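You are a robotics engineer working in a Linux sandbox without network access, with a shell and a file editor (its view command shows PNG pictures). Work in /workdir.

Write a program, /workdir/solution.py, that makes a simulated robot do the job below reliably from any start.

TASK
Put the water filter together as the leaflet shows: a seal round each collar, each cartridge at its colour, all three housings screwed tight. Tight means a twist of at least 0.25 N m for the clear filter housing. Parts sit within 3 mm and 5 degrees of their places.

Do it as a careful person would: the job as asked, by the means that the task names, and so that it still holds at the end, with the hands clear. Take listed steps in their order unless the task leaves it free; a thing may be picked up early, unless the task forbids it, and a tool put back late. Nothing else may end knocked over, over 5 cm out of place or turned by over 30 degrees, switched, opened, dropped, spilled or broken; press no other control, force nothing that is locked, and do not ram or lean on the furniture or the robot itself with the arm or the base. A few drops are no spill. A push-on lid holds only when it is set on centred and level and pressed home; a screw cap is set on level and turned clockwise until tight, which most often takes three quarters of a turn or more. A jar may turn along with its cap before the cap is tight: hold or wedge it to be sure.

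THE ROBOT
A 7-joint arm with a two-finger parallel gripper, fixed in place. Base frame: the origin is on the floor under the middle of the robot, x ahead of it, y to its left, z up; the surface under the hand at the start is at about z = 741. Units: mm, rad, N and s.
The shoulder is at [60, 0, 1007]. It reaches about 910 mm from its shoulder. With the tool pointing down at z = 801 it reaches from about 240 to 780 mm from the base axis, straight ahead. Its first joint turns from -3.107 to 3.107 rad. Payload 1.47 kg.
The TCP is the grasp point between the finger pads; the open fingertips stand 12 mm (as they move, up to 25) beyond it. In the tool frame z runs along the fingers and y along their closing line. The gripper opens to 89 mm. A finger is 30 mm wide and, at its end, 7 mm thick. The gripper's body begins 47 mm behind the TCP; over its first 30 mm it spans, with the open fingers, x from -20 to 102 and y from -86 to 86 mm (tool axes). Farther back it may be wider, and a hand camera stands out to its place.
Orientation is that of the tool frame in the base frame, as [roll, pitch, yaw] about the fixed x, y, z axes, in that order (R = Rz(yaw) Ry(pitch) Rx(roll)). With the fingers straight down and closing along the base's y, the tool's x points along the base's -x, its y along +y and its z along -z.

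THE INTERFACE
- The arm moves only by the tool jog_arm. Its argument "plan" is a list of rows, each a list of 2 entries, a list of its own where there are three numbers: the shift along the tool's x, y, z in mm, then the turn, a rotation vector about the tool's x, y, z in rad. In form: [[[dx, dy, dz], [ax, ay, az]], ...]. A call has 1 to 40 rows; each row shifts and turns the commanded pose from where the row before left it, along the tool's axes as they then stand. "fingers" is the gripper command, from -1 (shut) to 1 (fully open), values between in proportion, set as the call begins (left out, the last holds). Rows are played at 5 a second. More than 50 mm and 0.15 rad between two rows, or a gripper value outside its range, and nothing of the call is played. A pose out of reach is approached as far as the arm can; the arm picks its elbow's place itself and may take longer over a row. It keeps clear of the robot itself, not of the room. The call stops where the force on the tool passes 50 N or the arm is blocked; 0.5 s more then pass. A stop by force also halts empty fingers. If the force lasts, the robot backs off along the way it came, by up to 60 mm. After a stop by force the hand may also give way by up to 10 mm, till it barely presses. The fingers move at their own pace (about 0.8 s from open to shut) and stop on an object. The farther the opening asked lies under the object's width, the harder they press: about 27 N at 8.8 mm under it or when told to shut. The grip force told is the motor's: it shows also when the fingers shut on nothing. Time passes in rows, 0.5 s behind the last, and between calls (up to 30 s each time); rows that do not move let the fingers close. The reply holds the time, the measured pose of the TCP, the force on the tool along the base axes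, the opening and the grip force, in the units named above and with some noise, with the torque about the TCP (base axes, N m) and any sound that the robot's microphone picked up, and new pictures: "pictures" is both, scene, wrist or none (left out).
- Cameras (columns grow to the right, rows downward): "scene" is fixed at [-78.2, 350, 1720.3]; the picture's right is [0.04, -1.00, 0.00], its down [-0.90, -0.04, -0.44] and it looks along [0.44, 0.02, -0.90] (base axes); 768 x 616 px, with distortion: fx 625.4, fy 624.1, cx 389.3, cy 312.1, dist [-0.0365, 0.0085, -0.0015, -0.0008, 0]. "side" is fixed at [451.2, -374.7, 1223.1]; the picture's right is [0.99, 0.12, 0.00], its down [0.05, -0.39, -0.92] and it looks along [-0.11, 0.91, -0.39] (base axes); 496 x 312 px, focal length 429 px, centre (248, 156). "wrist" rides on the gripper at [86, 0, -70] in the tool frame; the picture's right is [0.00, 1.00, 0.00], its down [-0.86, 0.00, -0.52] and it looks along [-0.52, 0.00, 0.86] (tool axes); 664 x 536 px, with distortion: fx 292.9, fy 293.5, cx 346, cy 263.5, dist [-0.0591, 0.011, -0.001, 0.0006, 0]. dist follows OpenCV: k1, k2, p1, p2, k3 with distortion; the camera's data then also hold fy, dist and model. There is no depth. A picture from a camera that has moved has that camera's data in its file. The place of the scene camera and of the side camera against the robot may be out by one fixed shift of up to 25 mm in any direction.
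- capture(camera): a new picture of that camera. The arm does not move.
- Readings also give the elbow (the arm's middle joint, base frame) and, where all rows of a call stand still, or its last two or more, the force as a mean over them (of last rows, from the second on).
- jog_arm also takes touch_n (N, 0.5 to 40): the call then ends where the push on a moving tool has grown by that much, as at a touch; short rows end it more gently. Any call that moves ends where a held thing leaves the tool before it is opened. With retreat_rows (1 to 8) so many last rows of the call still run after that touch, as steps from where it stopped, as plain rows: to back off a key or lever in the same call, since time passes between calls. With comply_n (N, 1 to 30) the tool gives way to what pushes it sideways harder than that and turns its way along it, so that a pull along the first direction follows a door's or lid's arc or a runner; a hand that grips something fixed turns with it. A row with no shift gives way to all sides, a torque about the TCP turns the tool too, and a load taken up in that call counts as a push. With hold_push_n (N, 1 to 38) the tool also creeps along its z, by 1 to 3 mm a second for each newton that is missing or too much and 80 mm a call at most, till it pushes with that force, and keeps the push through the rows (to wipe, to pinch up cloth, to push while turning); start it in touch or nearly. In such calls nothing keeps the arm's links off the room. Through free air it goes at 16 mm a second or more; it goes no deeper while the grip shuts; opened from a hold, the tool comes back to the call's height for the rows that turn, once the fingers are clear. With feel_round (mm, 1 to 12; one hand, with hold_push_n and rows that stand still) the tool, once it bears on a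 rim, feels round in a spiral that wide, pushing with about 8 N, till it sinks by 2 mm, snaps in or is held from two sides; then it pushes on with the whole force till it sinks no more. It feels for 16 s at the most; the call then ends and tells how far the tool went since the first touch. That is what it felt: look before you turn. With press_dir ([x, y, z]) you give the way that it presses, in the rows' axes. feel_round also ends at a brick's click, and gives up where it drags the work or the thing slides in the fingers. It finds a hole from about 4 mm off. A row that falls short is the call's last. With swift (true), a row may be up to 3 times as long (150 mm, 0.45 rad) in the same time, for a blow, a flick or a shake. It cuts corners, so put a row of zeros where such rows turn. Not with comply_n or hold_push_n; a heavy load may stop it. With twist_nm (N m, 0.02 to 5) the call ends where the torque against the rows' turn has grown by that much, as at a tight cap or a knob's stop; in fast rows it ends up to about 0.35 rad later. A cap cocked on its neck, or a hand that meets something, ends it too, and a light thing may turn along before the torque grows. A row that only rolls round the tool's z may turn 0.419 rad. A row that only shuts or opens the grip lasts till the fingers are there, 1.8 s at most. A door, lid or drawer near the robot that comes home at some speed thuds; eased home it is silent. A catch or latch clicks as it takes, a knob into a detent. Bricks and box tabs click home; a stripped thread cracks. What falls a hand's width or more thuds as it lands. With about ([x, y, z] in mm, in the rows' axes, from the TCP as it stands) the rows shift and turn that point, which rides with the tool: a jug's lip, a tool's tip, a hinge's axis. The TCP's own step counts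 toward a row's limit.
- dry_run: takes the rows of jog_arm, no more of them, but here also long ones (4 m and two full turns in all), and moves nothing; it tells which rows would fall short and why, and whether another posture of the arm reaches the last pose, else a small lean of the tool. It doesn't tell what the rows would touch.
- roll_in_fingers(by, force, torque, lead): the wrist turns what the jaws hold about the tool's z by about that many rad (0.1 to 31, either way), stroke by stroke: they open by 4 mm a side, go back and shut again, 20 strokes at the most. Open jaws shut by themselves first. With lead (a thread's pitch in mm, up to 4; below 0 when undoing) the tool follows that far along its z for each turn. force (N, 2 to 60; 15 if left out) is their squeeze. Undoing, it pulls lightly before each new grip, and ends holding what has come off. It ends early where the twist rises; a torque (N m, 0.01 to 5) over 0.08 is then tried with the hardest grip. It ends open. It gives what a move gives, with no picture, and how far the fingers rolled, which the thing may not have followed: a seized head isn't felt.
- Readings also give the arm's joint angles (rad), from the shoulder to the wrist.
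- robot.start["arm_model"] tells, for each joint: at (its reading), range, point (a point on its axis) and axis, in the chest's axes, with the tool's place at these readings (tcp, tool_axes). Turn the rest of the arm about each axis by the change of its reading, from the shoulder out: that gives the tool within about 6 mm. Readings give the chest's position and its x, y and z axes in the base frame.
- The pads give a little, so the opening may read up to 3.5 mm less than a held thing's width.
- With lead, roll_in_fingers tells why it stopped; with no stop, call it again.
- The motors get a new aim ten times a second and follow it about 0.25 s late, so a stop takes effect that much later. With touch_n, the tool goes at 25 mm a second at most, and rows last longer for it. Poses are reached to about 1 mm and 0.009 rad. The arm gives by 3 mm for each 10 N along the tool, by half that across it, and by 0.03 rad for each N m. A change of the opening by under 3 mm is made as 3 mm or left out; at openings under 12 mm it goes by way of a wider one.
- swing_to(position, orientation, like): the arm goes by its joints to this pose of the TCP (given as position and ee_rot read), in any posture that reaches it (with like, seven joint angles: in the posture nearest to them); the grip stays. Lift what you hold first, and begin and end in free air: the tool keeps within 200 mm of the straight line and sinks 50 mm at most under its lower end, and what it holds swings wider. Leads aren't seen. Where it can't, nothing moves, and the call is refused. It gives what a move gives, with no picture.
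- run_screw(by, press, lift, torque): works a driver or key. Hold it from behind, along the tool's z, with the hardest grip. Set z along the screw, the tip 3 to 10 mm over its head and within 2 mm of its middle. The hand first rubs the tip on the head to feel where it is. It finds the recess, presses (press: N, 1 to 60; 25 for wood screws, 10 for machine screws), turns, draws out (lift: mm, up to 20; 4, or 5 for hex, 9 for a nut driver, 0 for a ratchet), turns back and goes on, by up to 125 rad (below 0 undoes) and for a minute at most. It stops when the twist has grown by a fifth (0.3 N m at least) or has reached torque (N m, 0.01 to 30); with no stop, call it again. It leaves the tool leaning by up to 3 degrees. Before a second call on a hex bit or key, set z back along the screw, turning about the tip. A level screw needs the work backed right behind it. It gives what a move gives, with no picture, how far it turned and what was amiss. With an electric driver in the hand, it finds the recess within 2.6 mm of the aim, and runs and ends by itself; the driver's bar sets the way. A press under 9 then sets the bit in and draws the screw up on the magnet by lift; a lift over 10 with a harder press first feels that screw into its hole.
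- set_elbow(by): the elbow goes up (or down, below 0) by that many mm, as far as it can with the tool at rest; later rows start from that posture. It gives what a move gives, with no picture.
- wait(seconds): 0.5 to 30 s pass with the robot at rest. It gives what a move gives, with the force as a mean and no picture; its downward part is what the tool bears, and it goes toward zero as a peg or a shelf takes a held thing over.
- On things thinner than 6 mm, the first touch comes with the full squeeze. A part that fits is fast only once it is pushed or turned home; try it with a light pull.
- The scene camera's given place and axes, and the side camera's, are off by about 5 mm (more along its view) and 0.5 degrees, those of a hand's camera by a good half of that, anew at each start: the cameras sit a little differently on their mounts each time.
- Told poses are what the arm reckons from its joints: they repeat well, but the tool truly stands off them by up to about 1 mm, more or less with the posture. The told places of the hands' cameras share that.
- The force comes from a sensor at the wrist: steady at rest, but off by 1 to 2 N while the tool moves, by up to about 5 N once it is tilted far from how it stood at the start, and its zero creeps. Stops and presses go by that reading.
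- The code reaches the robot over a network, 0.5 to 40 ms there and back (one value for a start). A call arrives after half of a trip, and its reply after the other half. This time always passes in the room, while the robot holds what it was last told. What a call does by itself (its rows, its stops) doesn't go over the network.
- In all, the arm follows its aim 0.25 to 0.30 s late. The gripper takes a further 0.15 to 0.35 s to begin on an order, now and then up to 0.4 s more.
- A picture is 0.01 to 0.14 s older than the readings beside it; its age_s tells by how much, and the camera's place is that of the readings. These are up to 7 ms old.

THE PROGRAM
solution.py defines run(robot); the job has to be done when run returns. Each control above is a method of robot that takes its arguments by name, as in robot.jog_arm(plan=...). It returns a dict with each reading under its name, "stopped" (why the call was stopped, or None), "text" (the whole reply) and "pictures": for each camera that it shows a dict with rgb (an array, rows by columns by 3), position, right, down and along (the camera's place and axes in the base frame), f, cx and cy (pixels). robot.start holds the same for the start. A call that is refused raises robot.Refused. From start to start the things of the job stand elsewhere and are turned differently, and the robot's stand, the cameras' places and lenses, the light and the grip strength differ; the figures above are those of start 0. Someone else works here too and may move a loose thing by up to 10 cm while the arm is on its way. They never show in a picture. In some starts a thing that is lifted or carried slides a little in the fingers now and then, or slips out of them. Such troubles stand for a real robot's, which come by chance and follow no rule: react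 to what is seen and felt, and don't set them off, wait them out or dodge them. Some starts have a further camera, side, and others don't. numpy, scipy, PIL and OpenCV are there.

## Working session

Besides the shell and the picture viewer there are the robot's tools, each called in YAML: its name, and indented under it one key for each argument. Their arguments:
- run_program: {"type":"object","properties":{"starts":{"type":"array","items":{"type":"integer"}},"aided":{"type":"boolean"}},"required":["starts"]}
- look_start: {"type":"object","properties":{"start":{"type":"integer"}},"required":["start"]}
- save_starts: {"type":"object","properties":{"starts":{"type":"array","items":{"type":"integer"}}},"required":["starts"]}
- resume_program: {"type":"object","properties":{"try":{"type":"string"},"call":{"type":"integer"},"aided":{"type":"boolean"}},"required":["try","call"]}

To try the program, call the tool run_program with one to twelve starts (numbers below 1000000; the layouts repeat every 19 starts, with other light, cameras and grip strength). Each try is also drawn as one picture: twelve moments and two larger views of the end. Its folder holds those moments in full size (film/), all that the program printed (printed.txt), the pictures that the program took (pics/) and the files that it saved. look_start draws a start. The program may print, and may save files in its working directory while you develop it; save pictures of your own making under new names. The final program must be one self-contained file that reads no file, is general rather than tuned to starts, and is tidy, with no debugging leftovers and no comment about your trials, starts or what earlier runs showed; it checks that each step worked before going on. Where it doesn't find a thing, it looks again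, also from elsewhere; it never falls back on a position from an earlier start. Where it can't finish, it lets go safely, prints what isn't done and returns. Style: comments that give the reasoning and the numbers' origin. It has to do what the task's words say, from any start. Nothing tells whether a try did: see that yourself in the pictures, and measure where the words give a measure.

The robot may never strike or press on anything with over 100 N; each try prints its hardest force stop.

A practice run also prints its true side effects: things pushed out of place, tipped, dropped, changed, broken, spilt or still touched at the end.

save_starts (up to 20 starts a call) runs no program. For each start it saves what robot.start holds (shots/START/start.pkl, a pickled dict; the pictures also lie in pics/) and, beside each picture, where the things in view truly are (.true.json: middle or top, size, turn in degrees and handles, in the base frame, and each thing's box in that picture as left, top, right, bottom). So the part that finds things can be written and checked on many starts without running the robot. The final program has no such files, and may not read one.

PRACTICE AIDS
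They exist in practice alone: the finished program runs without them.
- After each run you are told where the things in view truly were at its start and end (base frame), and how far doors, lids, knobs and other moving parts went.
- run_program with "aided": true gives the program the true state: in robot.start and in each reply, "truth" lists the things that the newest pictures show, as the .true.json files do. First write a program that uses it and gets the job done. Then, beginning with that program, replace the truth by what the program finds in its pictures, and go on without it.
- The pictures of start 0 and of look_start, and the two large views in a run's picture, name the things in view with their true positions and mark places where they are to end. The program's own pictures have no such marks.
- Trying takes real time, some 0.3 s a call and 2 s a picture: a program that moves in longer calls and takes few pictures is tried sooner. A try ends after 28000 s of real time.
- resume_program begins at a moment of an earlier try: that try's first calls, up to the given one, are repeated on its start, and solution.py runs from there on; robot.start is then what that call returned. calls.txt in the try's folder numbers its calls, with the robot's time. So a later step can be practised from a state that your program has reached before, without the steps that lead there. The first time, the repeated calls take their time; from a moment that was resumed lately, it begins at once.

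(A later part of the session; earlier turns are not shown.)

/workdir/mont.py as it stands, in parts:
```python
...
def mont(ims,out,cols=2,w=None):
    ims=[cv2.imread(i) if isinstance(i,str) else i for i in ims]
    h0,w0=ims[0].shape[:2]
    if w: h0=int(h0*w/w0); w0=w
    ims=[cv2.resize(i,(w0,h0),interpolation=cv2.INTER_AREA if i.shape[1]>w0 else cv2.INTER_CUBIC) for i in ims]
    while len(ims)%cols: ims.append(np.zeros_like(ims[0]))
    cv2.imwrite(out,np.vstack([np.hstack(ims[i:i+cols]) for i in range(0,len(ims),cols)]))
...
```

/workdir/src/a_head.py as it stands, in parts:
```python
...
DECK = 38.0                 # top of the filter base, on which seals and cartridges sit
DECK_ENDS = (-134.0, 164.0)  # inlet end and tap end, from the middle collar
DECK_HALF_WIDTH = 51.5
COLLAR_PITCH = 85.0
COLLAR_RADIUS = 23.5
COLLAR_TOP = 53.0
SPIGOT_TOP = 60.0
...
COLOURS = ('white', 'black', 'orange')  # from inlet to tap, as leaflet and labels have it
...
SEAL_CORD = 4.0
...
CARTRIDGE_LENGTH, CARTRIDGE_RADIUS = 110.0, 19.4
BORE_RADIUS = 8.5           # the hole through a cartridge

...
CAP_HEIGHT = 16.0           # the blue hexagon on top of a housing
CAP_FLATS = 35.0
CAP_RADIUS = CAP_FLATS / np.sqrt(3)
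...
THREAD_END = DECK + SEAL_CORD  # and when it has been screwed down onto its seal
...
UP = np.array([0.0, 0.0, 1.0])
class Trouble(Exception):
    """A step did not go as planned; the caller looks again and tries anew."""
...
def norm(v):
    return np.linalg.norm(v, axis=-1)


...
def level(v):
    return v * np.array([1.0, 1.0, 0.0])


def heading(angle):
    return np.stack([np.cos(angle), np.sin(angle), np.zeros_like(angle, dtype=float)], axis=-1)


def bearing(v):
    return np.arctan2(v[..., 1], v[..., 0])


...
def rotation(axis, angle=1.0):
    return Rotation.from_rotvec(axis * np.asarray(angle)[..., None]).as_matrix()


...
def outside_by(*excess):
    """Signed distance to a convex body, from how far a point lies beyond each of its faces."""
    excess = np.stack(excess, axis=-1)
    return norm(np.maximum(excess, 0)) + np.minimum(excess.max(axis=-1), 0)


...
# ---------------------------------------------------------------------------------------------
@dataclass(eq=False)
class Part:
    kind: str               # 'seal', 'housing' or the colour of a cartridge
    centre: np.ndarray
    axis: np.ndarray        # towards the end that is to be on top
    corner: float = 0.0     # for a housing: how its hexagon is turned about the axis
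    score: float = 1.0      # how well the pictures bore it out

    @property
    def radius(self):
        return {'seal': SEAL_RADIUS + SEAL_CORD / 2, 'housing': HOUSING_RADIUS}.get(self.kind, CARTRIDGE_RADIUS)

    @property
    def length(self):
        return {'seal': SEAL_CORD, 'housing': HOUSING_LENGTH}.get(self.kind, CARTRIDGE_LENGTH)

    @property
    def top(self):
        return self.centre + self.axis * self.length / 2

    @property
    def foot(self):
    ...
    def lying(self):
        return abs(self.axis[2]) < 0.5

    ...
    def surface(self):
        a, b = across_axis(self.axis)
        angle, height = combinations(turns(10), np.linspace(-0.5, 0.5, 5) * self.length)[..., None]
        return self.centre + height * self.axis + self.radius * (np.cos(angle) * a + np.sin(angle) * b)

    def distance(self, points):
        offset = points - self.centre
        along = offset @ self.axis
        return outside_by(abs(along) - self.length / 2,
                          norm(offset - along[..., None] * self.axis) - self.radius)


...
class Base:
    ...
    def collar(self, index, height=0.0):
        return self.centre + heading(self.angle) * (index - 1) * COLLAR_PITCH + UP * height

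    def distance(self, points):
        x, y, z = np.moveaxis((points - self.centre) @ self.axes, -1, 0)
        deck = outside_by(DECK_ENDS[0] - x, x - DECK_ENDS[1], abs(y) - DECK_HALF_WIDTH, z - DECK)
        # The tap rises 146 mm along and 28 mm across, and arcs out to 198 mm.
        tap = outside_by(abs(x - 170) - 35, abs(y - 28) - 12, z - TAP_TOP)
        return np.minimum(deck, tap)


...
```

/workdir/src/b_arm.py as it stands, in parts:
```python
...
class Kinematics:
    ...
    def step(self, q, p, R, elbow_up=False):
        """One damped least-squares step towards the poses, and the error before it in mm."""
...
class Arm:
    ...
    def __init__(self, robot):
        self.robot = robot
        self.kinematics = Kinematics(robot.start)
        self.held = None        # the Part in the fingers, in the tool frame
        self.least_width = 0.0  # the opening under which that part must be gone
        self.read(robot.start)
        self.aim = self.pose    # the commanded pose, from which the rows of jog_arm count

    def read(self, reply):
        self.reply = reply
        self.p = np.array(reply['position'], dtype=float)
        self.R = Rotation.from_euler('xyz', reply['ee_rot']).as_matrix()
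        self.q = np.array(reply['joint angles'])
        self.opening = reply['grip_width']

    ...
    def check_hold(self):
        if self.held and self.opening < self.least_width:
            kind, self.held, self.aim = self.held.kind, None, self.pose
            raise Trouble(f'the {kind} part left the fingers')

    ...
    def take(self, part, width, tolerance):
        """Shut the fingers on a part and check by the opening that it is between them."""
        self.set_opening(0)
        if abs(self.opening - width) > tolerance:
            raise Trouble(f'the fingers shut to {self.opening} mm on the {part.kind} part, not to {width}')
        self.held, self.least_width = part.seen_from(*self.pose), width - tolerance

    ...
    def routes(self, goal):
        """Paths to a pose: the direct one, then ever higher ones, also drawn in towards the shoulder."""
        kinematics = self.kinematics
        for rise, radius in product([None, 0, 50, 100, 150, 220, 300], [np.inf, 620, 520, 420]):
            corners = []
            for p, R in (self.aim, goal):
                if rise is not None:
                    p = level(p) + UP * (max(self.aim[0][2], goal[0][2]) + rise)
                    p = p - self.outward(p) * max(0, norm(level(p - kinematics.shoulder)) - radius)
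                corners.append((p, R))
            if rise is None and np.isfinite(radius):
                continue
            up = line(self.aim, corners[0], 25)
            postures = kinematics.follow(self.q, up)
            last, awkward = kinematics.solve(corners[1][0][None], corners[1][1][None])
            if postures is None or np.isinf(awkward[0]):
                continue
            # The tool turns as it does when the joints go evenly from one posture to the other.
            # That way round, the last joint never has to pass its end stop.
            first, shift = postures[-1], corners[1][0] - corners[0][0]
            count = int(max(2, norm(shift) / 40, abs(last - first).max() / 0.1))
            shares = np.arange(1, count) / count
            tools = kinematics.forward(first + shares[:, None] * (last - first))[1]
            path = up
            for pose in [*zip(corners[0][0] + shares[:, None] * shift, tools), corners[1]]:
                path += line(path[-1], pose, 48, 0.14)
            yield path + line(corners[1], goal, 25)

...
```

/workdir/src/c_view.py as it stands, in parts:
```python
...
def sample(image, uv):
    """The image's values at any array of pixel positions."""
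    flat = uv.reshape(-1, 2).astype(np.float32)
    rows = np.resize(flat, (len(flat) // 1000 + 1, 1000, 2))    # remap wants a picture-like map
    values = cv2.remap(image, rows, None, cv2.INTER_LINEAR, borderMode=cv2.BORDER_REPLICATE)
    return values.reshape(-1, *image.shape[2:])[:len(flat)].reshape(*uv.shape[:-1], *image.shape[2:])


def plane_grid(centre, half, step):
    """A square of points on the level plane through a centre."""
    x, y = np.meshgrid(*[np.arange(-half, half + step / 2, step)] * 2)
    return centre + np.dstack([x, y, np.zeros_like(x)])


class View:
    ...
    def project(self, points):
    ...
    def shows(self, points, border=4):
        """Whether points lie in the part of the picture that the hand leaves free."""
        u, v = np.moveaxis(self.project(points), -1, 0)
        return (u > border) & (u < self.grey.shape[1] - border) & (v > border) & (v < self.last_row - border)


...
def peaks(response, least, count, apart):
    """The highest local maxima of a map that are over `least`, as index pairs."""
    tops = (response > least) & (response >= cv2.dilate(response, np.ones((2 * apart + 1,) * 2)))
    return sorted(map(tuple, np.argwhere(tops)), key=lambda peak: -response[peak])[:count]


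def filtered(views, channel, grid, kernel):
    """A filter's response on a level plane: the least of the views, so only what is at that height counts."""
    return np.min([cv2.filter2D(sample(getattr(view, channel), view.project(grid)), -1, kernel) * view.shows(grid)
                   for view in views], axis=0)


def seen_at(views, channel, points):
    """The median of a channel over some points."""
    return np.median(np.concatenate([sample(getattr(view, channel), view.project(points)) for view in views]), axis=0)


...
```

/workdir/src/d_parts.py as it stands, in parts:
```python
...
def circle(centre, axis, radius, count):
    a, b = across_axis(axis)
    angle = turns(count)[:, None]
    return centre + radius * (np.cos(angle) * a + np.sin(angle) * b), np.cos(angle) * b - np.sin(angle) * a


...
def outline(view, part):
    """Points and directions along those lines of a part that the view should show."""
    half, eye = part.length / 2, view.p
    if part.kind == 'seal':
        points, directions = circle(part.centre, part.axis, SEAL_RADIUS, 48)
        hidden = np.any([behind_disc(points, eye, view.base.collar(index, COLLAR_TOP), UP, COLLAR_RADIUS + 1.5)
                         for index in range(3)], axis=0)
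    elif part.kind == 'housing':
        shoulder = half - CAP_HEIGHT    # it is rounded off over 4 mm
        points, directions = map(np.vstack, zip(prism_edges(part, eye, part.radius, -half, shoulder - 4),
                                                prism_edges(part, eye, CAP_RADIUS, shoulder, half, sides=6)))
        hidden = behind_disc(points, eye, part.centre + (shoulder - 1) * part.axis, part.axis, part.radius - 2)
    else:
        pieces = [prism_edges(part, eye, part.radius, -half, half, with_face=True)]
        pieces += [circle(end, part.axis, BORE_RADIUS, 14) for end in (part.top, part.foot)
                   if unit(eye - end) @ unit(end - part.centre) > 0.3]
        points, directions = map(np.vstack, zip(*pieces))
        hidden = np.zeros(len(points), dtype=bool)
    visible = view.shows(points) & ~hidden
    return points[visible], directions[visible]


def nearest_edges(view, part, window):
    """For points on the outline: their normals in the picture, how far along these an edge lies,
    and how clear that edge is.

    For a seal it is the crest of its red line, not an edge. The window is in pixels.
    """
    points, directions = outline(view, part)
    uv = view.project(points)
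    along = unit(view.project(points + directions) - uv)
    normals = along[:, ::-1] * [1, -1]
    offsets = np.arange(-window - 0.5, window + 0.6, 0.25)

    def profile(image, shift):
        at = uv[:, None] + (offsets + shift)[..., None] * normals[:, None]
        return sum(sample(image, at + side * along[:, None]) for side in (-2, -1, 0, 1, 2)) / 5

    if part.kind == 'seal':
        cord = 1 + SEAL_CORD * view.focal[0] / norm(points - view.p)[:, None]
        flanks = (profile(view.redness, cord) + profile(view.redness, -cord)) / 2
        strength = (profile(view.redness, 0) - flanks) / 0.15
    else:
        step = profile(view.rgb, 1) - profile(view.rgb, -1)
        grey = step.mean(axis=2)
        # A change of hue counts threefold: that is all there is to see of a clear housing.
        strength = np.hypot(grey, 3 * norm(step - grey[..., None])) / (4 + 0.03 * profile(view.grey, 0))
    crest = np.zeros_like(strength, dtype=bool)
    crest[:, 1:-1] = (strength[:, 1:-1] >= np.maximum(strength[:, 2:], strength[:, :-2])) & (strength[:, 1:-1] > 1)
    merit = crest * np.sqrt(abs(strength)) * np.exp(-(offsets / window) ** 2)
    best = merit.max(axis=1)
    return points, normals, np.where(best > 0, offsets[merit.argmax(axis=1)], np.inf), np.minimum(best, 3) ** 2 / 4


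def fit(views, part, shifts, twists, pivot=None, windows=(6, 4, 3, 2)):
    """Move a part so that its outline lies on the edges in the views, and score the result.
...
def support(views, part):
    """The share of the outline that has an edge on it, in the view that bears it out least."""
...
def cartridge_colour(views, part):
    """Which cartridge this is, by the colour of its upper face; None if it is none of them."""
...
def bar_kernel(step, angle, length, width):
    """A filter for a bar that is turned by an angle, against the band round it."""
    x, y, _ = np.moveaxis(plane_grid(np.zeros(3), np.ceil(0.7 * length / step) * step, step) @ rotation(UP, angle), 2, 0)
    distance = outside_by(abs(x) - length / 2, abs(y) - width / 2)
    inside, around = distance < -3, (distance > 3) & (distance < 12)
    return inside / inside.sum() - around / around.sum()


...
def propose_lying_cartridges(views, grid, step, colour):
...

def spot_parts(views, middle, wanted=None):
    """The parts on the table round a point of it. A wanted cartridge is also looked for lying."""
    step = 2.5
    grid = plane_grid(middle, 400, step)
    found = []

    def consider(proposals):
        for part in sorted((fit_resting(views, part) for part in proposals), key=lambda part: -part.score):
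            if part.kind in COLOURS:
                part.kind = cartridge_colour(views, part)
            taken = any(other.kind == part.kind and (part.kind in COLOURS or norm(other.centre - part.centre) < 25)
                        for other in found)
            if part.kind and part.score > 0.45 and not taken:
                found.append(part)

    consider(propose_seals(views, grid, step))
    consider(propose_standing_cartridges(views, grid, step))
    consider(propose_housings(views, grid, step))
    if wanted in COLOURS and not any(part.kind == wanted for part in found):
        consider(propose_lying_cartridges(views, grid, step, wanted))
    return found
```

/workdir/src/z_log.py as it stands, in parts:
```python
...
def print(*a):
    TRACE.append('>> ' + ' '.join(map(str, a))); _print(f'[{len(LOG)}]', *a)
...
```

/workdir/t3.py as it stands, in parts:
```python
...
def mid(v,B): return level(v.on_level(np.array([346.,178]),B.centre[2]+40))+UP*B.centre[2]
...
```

```bash
cd /workdir && python3 - <<'E'
s=open('src/a_head.py').read()
s=s.replace("CAP_FLATS = 35.0","CAP_FLATS = 34.2").replace("BORE_RADIUS = 8.5","BORE_RADIUS = 8.1")
s=s.replace("""        return np.minimum(deck, tap)
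""","""        off_axis = np.hypot(np.minimum(abs(x), abs(abs(x) - COLLAR_PITCH)), y)
        collars = outside_by(off_axis - COLLAR_RADIUS, z - COLLAR_TOP)
        spigots = outside_by(off_axis - BORE_RADIUS, z - SPIGOT_TOP)
        return np.min([deck, tap, collars, spigots], axis=0)
""")
s=s.replace("""    def distance(self, points):
        x, y, z = np.moveaxis((points - self.centre) @ self.axes""","""    def nearest_collar(self, point):
        \"\"\"Its index, and the level way from its axis to the point.\"\"\"
        index = int(np.clip(round((point - self.centre) @ heading(self.angle) / COLLAR_PITCH) + 1, 0, 2))
        return index, level(point - self.collar(index))

    def seated(self, index, kind):
        \"\"\"A part as it is to sit on a collar.\"\"\"
        part = Part(kind, self.collar(index, THREAD_END if kind == 'housing' else DECK), UP)
        return replace(part, centre=part.top)

    def distance(self, points):
        x, y, z = np.moveaxis((points - self.centre) @ self.axes""")
s=s.replace("""    kind: str               # 'seal', 'housing' or the colour of a cartridge""","""    kind: str               # 'seal', 'housing', the colour of a cartridge, or the base's 'deck'""")
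s=s.replace("# for a housing: how its hexagon is turned about the axis","# how it is turned about that axis; for a housing, where a corner points")
s=s.replace("""    @property
    def radius""","""    @property
    def name(self):
        return name_of(self.kind)

    @property
    def radius""",1).replace("""@dataclass(eq=False)
class Part:""","""def name_of(kind):
    return f'{kind} cartridge' if kind in COLOURS else kind


@dataclass(eq=False)
class Part:""")
open('src/a_head.py','w').write(s)

s=open('src/b_arm.py').read()
s=s.replace("""            kind, self.held, self.aim = self.held.kind, None, self.pose
            raise Trouble(f'the {kind} part left the fingers')""","""            self.lost, self.held, self.aim = self.held.moved(*self.pose), None, self.pose
            raise Trouble(f'the {self.lost.name} left the fingers')""")
s=s.replace("        self.read(robot.start)\n","        self.lost = None        # a part that left the fingers, where it did so\n        self.read(robot.start)\n")
s=s.replace("on the {part.kind} part, not to {width}","on the {part.name}, not to {width} mm")
s=s.replace("""            count = int(max(2, norm(shift) / 40, abs(last - first).max() / 0.1))""","""            count = int(max(2, norm(shift) / (22 if self.held else 40), abs(last - first).max() / 0.1))""")
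open('src/b_arm.py','w').write(s)

s=open('src/d_parts.py').read()
s=s.replace("""    elif part.kind == 'housing':
        shoulder""","""    elif part.kind == 'deck':
        sides = [(x, y, 0, 1, 0, 0) for x in np.linspace(*DECK_ENDS, 20)[1:-1] for y in (-DECK_HALF_WIDTH, DECK_HALF_WIDTH)]
        ends = [(x, y, 0, 0, 1, 0) for x in DECK_ENDS for y in np.linspace(-45, 45, 14)]
        points, directions = np.reshape(sides + ends, (-1, 2, 3)).transpose(1, 0, 2) @ rotation(UP, part.corner).T
        points, hidden = points + part.centre, np.False_
    elif part.kind == 'housing':
        shoulder""").replace("hidden = np.zeros(len(points), dtype=bool)","hidden = np.False_")
s=s.replace("""        cord = 1 + SEAL_CORD * view.focal[0] / norm(points - view.p)[:, None]
        flanks = (profile(view.redness, cord) + profile(view.redness, -cord)) / 2
        strength = (profile(view.redness, 0) - flanks) / 0.15
""","""        cord = SEAL_CORD * view.focal[0] / norm(points - view.p)[:, None]
        middle = np.mean([profile(view.redness, share * cord) for share in (-0.4, -0.2, 0, 0.2, 0.4)], axis=0)
        flanks = (profile(view.redness, 1.5 + 0.6 * cord) + profile(view.redness, -1.5 - 0.6 * cord)) / 2
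        strength = (middle - flanks) / 0.12
""")
s=s.replace("""def spot_parts(views, middle, wanted=None):
    \"\"\"The parts on the table round a point of it. A wanted cartridge is also looked for lying.\"\"\"""","""def spot_parts(views, middle, colours):
    \"\"\"The parts on the table round a point of it. Cartridges of the colours given may also lie.\"\"\"""")
s=s.replace("""    if wanted in COLOURS and not any(part.kind == wanted for part in found):
        consider(propose_lying_cartridges(views, grid, step, wanted))
""","""    for colour in colours:
        if not any(part.kind == colour for part in found):
            consider(propose_lying_cartridges(views, grid[::2, ::2], 2 * step, colour))
""")
s+='''def spot_on_collar(views, seated):
    """A part that is at or somewhat above its seat, as it is seen; None if it is not there."""
    twists = {'seal': 0.2 * np.eye(3)[:2], 'housing': [0.3 * UP]}.get(seated.kind, 0.03 * np.eye(3)[:2])
    corners = np.radians([0, 20, 40]) if seated.kind == 'housing' else [0]
    part = max((fit(views, replace(seated, centre=seated.centre + rise * UP, corner=corner), 5 * np.eye(3), twists)
                for rise, corner in product([0, 8, 20], corners)), key=lambda fitted: fitted.score)
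    if part.kind == 'housing':
        right_colour = seen_at(views, 'blueness', circle(part.top, UP, 10, 8)[0]) > 0.3
    else:
        right_colour = part.kind == 'seal' or cartridge_colour(views, part) == part.kind
    return part if right_colour and part.score > 0.35 else None


def spot_moved_base(views, base):
    """Where the filter base stands if its deck is no longer where it was; None if it still is."""
    def fit_deck(centre, angle):
        return fit(views, Part('deck', centre, UP, angle), 15 * np.eye(3)[:2], [0.1 * UP], windows=(10, 6, 4, 3, 2))

    deck = fit_deck(base.collar(1, DECK), base.angle)
    if deck.score < 0.45:
        grid = plane_grid(base.collar(1, DECK), 330, 5)
        for angle in base.angle + np.radians(np.arange(-88, 89, 8)):
            response = filtered(views, 'shade', grid, bar_kernel(5, angle, np.ptp(DECK_ENDS), 2 * DECK_HALF_WIDTH))
            others = [fit_deck(grid[peak] - heading(angle) * np.mean(DECK_ENDS), angle) for peak in peaks(response, 0, 2, 4)]
            deck = max([deck, *others], key=lambda fitted: fitted.score)
    moved = Base(deck.centre - UP * DECK, deck.corner)
    shift = max(norm(moved.collar(index) - base.collar(index)) for index in range(3))
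    stayed = support(views, Part('deck', base.collar(1, DECK), UP, base.angle))
    return moved if shift > 3 and deck.score > max(0.45, stayed + 0.15) else None


def spot_in_hand(view, part, p, R):
    """The held part as it is seen. Between flat fingers it can slide along the tool's x and z,
    and swing about its y. What the grasp gave stands unless the picture is clearly against it."""
    shifts, twists = [3 * R[:, 0], 4 * R[:, 2]], [0.06 * R[:, 1]]
    if part.kind == 'seal':
        shifts, twists = [*shifts, 2 * R[:, 1]], [*twists, 0.1 * R[:, 0]]
    guesses = [part.moved(-p, np.eye(3)).moved(p - slide * UP, rotation(R[:, 1], swing))
               for slide, swing in product([0, 5, 10], [0, -0.08, 0.08])]
    seen = max((fit([view], guess, shifts, twists, pivot=p, windows=(10, 6, 4, 3)) for guess in guesses),
               key=lambda fitted: fitted.score - 0.01 * norm(fitted.foot - part.foot))
    return seen if seen.score > support([view], part) + 0.15 else part


class Clutter:
    """A map of where the table is bare. What is neither bare nor a known part may be anything."""

    STEP, HALF = 3.0, 750.0
    HEIGHT = 85.0           # taken for all such things: that of a dish with a lid

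    def __init__(self, centre):
        self.grid = plane_grid(centre, self.HALF, self.STEP)
        self.busy = np.ones(self.grid.shape[:2], dtype=bool)
        self.room = np.zeros(self.busy.shape, dtype=np.float32)

    def update(self, views, parts):
        """Bare table shows no edges. What a part hides stays on the map as it was."""
        seen, edges = np.zeros((2, *self.busy.shape), dtype=bool)
        for view in views:
            hidden = np.zeros_like(view.grey)
            for part in parts:
                if view.shows(part.surface(), -30).any():
                    cv2.fillConvexPoly(hidden, cv2.convexHull(view.project(part.surface()).astype(np.int32)), 1)
            uv = view.project(self.grid)
            shown = view.shows(self.grid) & (sample(cv2.dilate(hidden, np.ones((11, 11))), uv) == 0)
            colour = cv2.GaussianBlur(sample(view.rgb, uv), (0, 0), 0.8)
            strength = np.hypot(*[edge_strength(2 * step, colour.mean(axis=2)) for step in np.gradient(colour, axis=(0, 1))])
            seen |= shown
            edges |= shown & (strength > 1.1)
        self.busy[seen] = edges[seen]
        for part in parts:
            if part.lying:
                self.busy[part.distance(self.grid + UP * part.radius) < 16] = False
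        self.room = cv2.distanceTransform((~self.busy).astype(np.uint8), cv2.DIST_L2, 3) * self.STEP

    def room_at(self, points):
        return sample(self.room, (points[..., :2] - self.grid[0, 0, :2]) / self.STEP)

    def distance(self, points):
        """Never under 2 mm: the planner shuns such places, but goes there if it has to."""
        return np.maximum(2, outside_by(self.room_at(points), points[..., 2] - self.grid[0, 0, 2] - self.HEIGHT))


'''
s=s.replace("""        step = profile(view.rgb, 1) - profile(view.rgb, -1)
        grey = step.mean(axis=2)
        # A change of hue counts threefold: that is all there is to see of a clear housing.
        strength = np.hypot(grey, 3 * norm(step - grey[..., None])) / (4 + 0.03 * profile(view.grey, 0))
""","""        strength = edge_strength(profile(view.rgb, 1) - profile(view.rgb, -1), profile(view.grey, 0))
""").replace("def nearest_edges",'''def edge_strength(step, grey):
    """A step in colour, as a multiple of what grain gives at this brightness.

    A change of hue counts threefold, as that is most of what there is to see of a clear housing.
    """
    lighter = step.mean(axis=-1)
    return np.hypot(lighter, 3 * norm(step - lighter[..., None])) / (4 + 0.03 * grey)


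def nearest_edges''')
open('src/d_parts.py','w').write(s)
E
cat > t5.py <<'E'
from t3 import *
ims=[]
for run in ['016_start13','016_start3','016_start6']:
    L=log(run);B=Base(*L[-1]['base']);C=Clutter(B.centre)
    for i in [i for i,e in enumerate(L) if 'look_at' in e['by'] and i<56][::2]:
        vs=[view(L,i),view(L,i+1)];F=spot_parts(vs,mid(vs[0],B),COLOURS)
        for p in F:
            if p.lying and p.kind in COLOURS: print(i,'LYING',p)
        C.update(vs,F+[B.seated(*k) for k in L[i]['fitted']])
    ims.append(cv2.cvtColor(np.uint8(np.clip(C.room*2.5+40*(C.room>0),0,255))[::-1],cv2.COLOR_GRAY2BGR))
    for i in [i for i,e in enumerate(L) if 'inspect' in e['by']][::2]:
        vs=[view(L,i),view(L,i+1)];k=L[i]['fitted'][-1];s=B.seated(*k);p=spot_on_collar(vs,s)
        d=fit(vs, Part('deck', B.collar(1,DECK), UP, B.angle), 15 * np.eye(3)[:2], [0.1 * UP])
        print(i,k,p and (p.centre-s.centre,round(np.degrees(p.tilt)),'%.2f'%p.score),'deck %.2f'%d.score,(d.centre-B.collar(1,DECK))@B.axes,end=' ')
        e=L[i-1];v=view(L,i-1);v.last_row=457;h=Part(*e['held']).moved(*e['pose']);h.corner=bearing(e['pose'][1][:,0]);g=spot_in_hand(v,h,*e['pose'])
        t=min(v.truth,key=lambda t:norm(t['centre']-h.centre));print('| hand %.2f %.2f'%(support([v],h),g.score),g.centre-h.centre,t['centre']-h.centre)
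mont(ims,'v/a.png',3)
E
python3 t5.py
```

```text
9 LYING Part(kind='white', centre=array([474.43, 417.19, 762.  ]), axis=array([ 0.7 ,  0.71, -0.04]), corner=np.float64(-0.000641268624378325), score=np.float64(0.6166666666666667))
9 LYING Part(kind='orange', centre=array([686.77, 350.58, 811.65]), axis=array([-0.8 ,  0.6 ,  0.02]), corner=np.float64(-9.197259051589835e-05), score=np.float64(0.5172413793103449))
11 LYING Part(kind='white', centre=array([478.16, 421.  , 764.  ]), axis=array([0.7 , 0.71, 0.02]), corner=np.float64(-1.941238031110993e-05), score=np.float64(0.4722222222222222))
11 LYING Part(kind='black', centre=array([234.48, 284.54, 763.24]), axis=array([-0.72,  0.69,  0.  ]), corner=np.float64(-0.0012063429562803858), score=np.float64(0.48333333333333334))
39 LYING Part(kind='white', centre=array([614.51, 236.92, 763.56]), axis=array([-0.72,  0.7 ,  0.04]), corner=np.float64(0.002881532351054281), score=np.float64(0.47674418604651164))
45 LYING Part(kind='white', centre=array([662.36, 234.76, 778.24]), axis=array([ 0.7 ,  0.71, -0.03]), corner=np.float64(-0.0010589162953973095), score=np.float64(0.5774647887323944))
51 LYING Part(kind='white', centre=array([477.99, 422.13, 764.75]), axis=array([ 0.7 ,  0.72, -0.  ]), corner=np.float64(-0.0009712855305583415), score=np.float64(0.4861111111111111))
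51 LYING Part(kind='black', centre=array([110.77, 252.49, 816.18]), axis=array([-1.  ,  0.  ,  0.02]), corner=np.float64(-0.0016353387169956183), score=np.float64(0.4915254237288136))
54 LYING Part(kind='white', centre=array([477.56, 421.03, 763.21]), axis=array([0.7 , 0.72, 0.01]), corner=np.float64(0.0007054755865513479), score=np.float64(0.6111111111111112))
19 (0, 'seal') (array([-0.73, -0.01,  2.29]), 2, '1.00') deck 0.92 [0.11 0.86 0.  ] | hand 0.81 1.00 [0. 0. 0.] [1.17 0.39 0.65]
25 (1, 'seal') (array([0.01, 0.61, 2.78]), 2, '1.00') deck 0.84 [-0.05  0.95  0.  ] | hand 0.88 1.00 [0. 0. 0.] [-0.16 -0.09  0.92]
31 (2, 'seal') (array([-0.45, -0.48,  2.42]), 2, '1.00') deck 0.89 [-0.04  0.78  0.  ] | hand 0.88 1.00 [0. 0. 0.] [0.48 0.61 0.58]
37 (0, 'white') (array([ 0.61,  0.49, -0.13]), 0, '0.73') deck 0.81 [-0.06  0.99  0.  ] | hand 0.71 0.94 [ 0.04 -0.04 -0.52] [0.63 0.86 0.7 ]
43 (1, 'black') (array([-0.54, -0.47, -1.14]), 0, '0.77') deck 0.72 [-0.03  1.19  0.  ] | hand 0.60 1.00 [0. 0. 0.] [-0.42 -0.56  0.7 ]
49 (2, 'orange') (array([ 0.83,  0.35, -0.69]), 0, '0.86') deck 0.72 [-0.07  0.97  0.  ] | hand 0.75 1.00 [0. 0. 0.] [0.88 0.35 0.8 ]
58 (0, 'housing') (array([-0.15,  0.03, -0.7 ]), 0, '0.79') deck 0.58 [0.16 1.25 0.  ] | hand 0.68 1.00 [0. 0. 0.] [ 0.41 -0.16 -0.5 ]
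67 (1, 'housing') (array([ 0.13, -0.03, -0.87]), 0, '0.78') deck 0.62 [0.22 1.44 0.  ] | hand 0.67 1.00 [0. 0. 0.] [ 0.12 -0.27  0.1 ]
9 LYING Part(kind='white', centre=array([476.1 , 429.85, 751.34]), axis=array([ 0.67,  0.74, -0.03]), corner=np.float64(-0.00025885156334577714), score=np.float64(0.5833333333333334))
11 LYING Part(kind='white', centre=array([479.62, 433.6 , 752.8 ]), axis=array([0.66, 0.75, 0.02]), corner=np.float64(0.000280718792168652), score=np.float64(0.5138888888888888))
23 LYING Part(kind='white', centre=array([331.28, 426.79, 756.52]), axis=array([ 0.74,  0.67, -0.01]), corner=np.float64(-0.00017004386131995228), score=np.float64(0.5172413793103449))
41 LYING Part(kind='white', centre=array([626.13, 257.12, 758.84]), axis=array([-0.75,  0.66,  0.01]), corner=np.float64(0.00016013298600421486), score=np.float64(0.4507042253521127))
47 LYING Part(kind='white', centre=array([791.31, 352.04, 752.38]), axis=array([-0.63,  0.78, -0.  ]), corner=np.float64(-0.0003170394876289278), score=np.float64(0.6046511627906976))
53 LYING Part(kind='white', centre=array([479.02, 432.19, 750.54]), axis=array([ 0.67,  0.74, -0.02]), corner=np.float64(-2.1185644726088372e-05), score=np.float64(0.6388888888888888))
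21 (0, 'seal') (array([0.46, 0.22, 2.51]), 2, '0.97') deck 0.73 [0.29 1.06 0.  ] | hand 0.88 1.00 [0. 0. 0.] [-0.25 -0.85 -0.28]
27 (1, 'seal') (array([ 0.23, -0.13,  1.03]), 3, '1.00') deck 0.75 [-0.15  1.12  0.  ] | hand 0.88 1.00 [0. 0. 0.] [-0.05  0.06 -0.77]
33 (2, 'seal') (array([-0.28, -0.81,  2.65]), 4, '1.00') deck 0.69 [0.49 0.8  0.  ] | hand 0.83 1.00 [0. 0. 0.] [-1.    0.33 -0.97]
39 (0, 'white') (array([-0.02, -0.47,  0.41]), 0, '0.71') deck 0.61 [0.55 1.04 0.  ] | hand 0.54 1.00 [0. 0. 0.] [-0.   -0.67 -0.01]
45 (1, 'black') (array([-0.15, -0.04, -1.89]), 1, '0.76') deck 0.64 [0.71 0.97 0.  ] | hand 0.44 1.00 [0. 0. 0.] [ 0.52 -0.03  0.2 ]
51 (2, 'orange') (array([ 0.65,  0.57, -0.49]), 0, '0.82') deck 0.62 [0.65 1.32 0.  ] | hand 0.75 0.92 [-0.23  0.19 -6.69] [-0.47 -0.68 -4.7 ]
9 LYING Part(kind='white', centre=array([457.8 , 476.75, 747.3 ]), axis=array([ 0.55,  0.84, -0.02]), corner=np.float64(0.0009082547363525267), score=np.float64(0.5666666666666667))
39 LYING Part(kind='white', centre=array([627.41, 325.52, 752.  ]), axis=array([-0.84,  0.54,  0.01]), corner=np.float64(-2.303986753775057e-05), score=np.float64(0.46511627906976744))
45 LYING Part(kind='white', centre=array([679.29, 336.62, 746.79]), axis=array([ 0.55,  0.84, -0.02]), corner=np.float64(-6.798165374810362e-05), score=np.float64(0.4788732394366197))
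19 (0, 'seal') (array([-0.19, -0.37,  3.16]), 2, '0.96') deck 0.83 [-0.68 -0.4   0.  ] | hand 0.85 1.00 [0. 0. 0.] [ 0.43 -0.02  0.33]
25 (1, 'seal') (array([-0.56,  0.01,  2.73]), 1, '0.97') deck 0.81 [-0.64 -0.51  0.  ] | hand 0.85 1.00 [0. 0. 0.] [0.7  0.03 0.02]
31 (2, 'seal') (array([ 0.5 , -0.26,  2.43]), 1, '0.96') deck 0.81 [-0.52 -0.22  0.  ] | hand 0.77 1.00 [0. 0. 0.] [-0.43 -0.45  0.28]
37 (0, 'white') (array([ 0.32,  0.79, -0.49]), 1, '0.75') deck 0.81 [-0.46 -0.7   0.  ] | hand 0.48 1.00 [0. 0. 0.] [-1.32 -0.76 -0.11]
43 (1, 'black') (array([ 0.32, -0.05, -1.73]), 1, '0.77') deck 0.78 [-0.09 -0.48  0.  ] | hand 0.60 0.75 [ 0.23 -0.16 -1.36] [-0.64 -0.43 -0.1 ]
49 (2, 'orange') (array([-0.02,  0.85, -1.19]), 0, '0.80') deck 0.67 [-0.76 -0.43  0.  ] | hand 0.69 0.85 [-2.99  1.22 -3.81] [-0.21 -0.36 -0.1 ]
```

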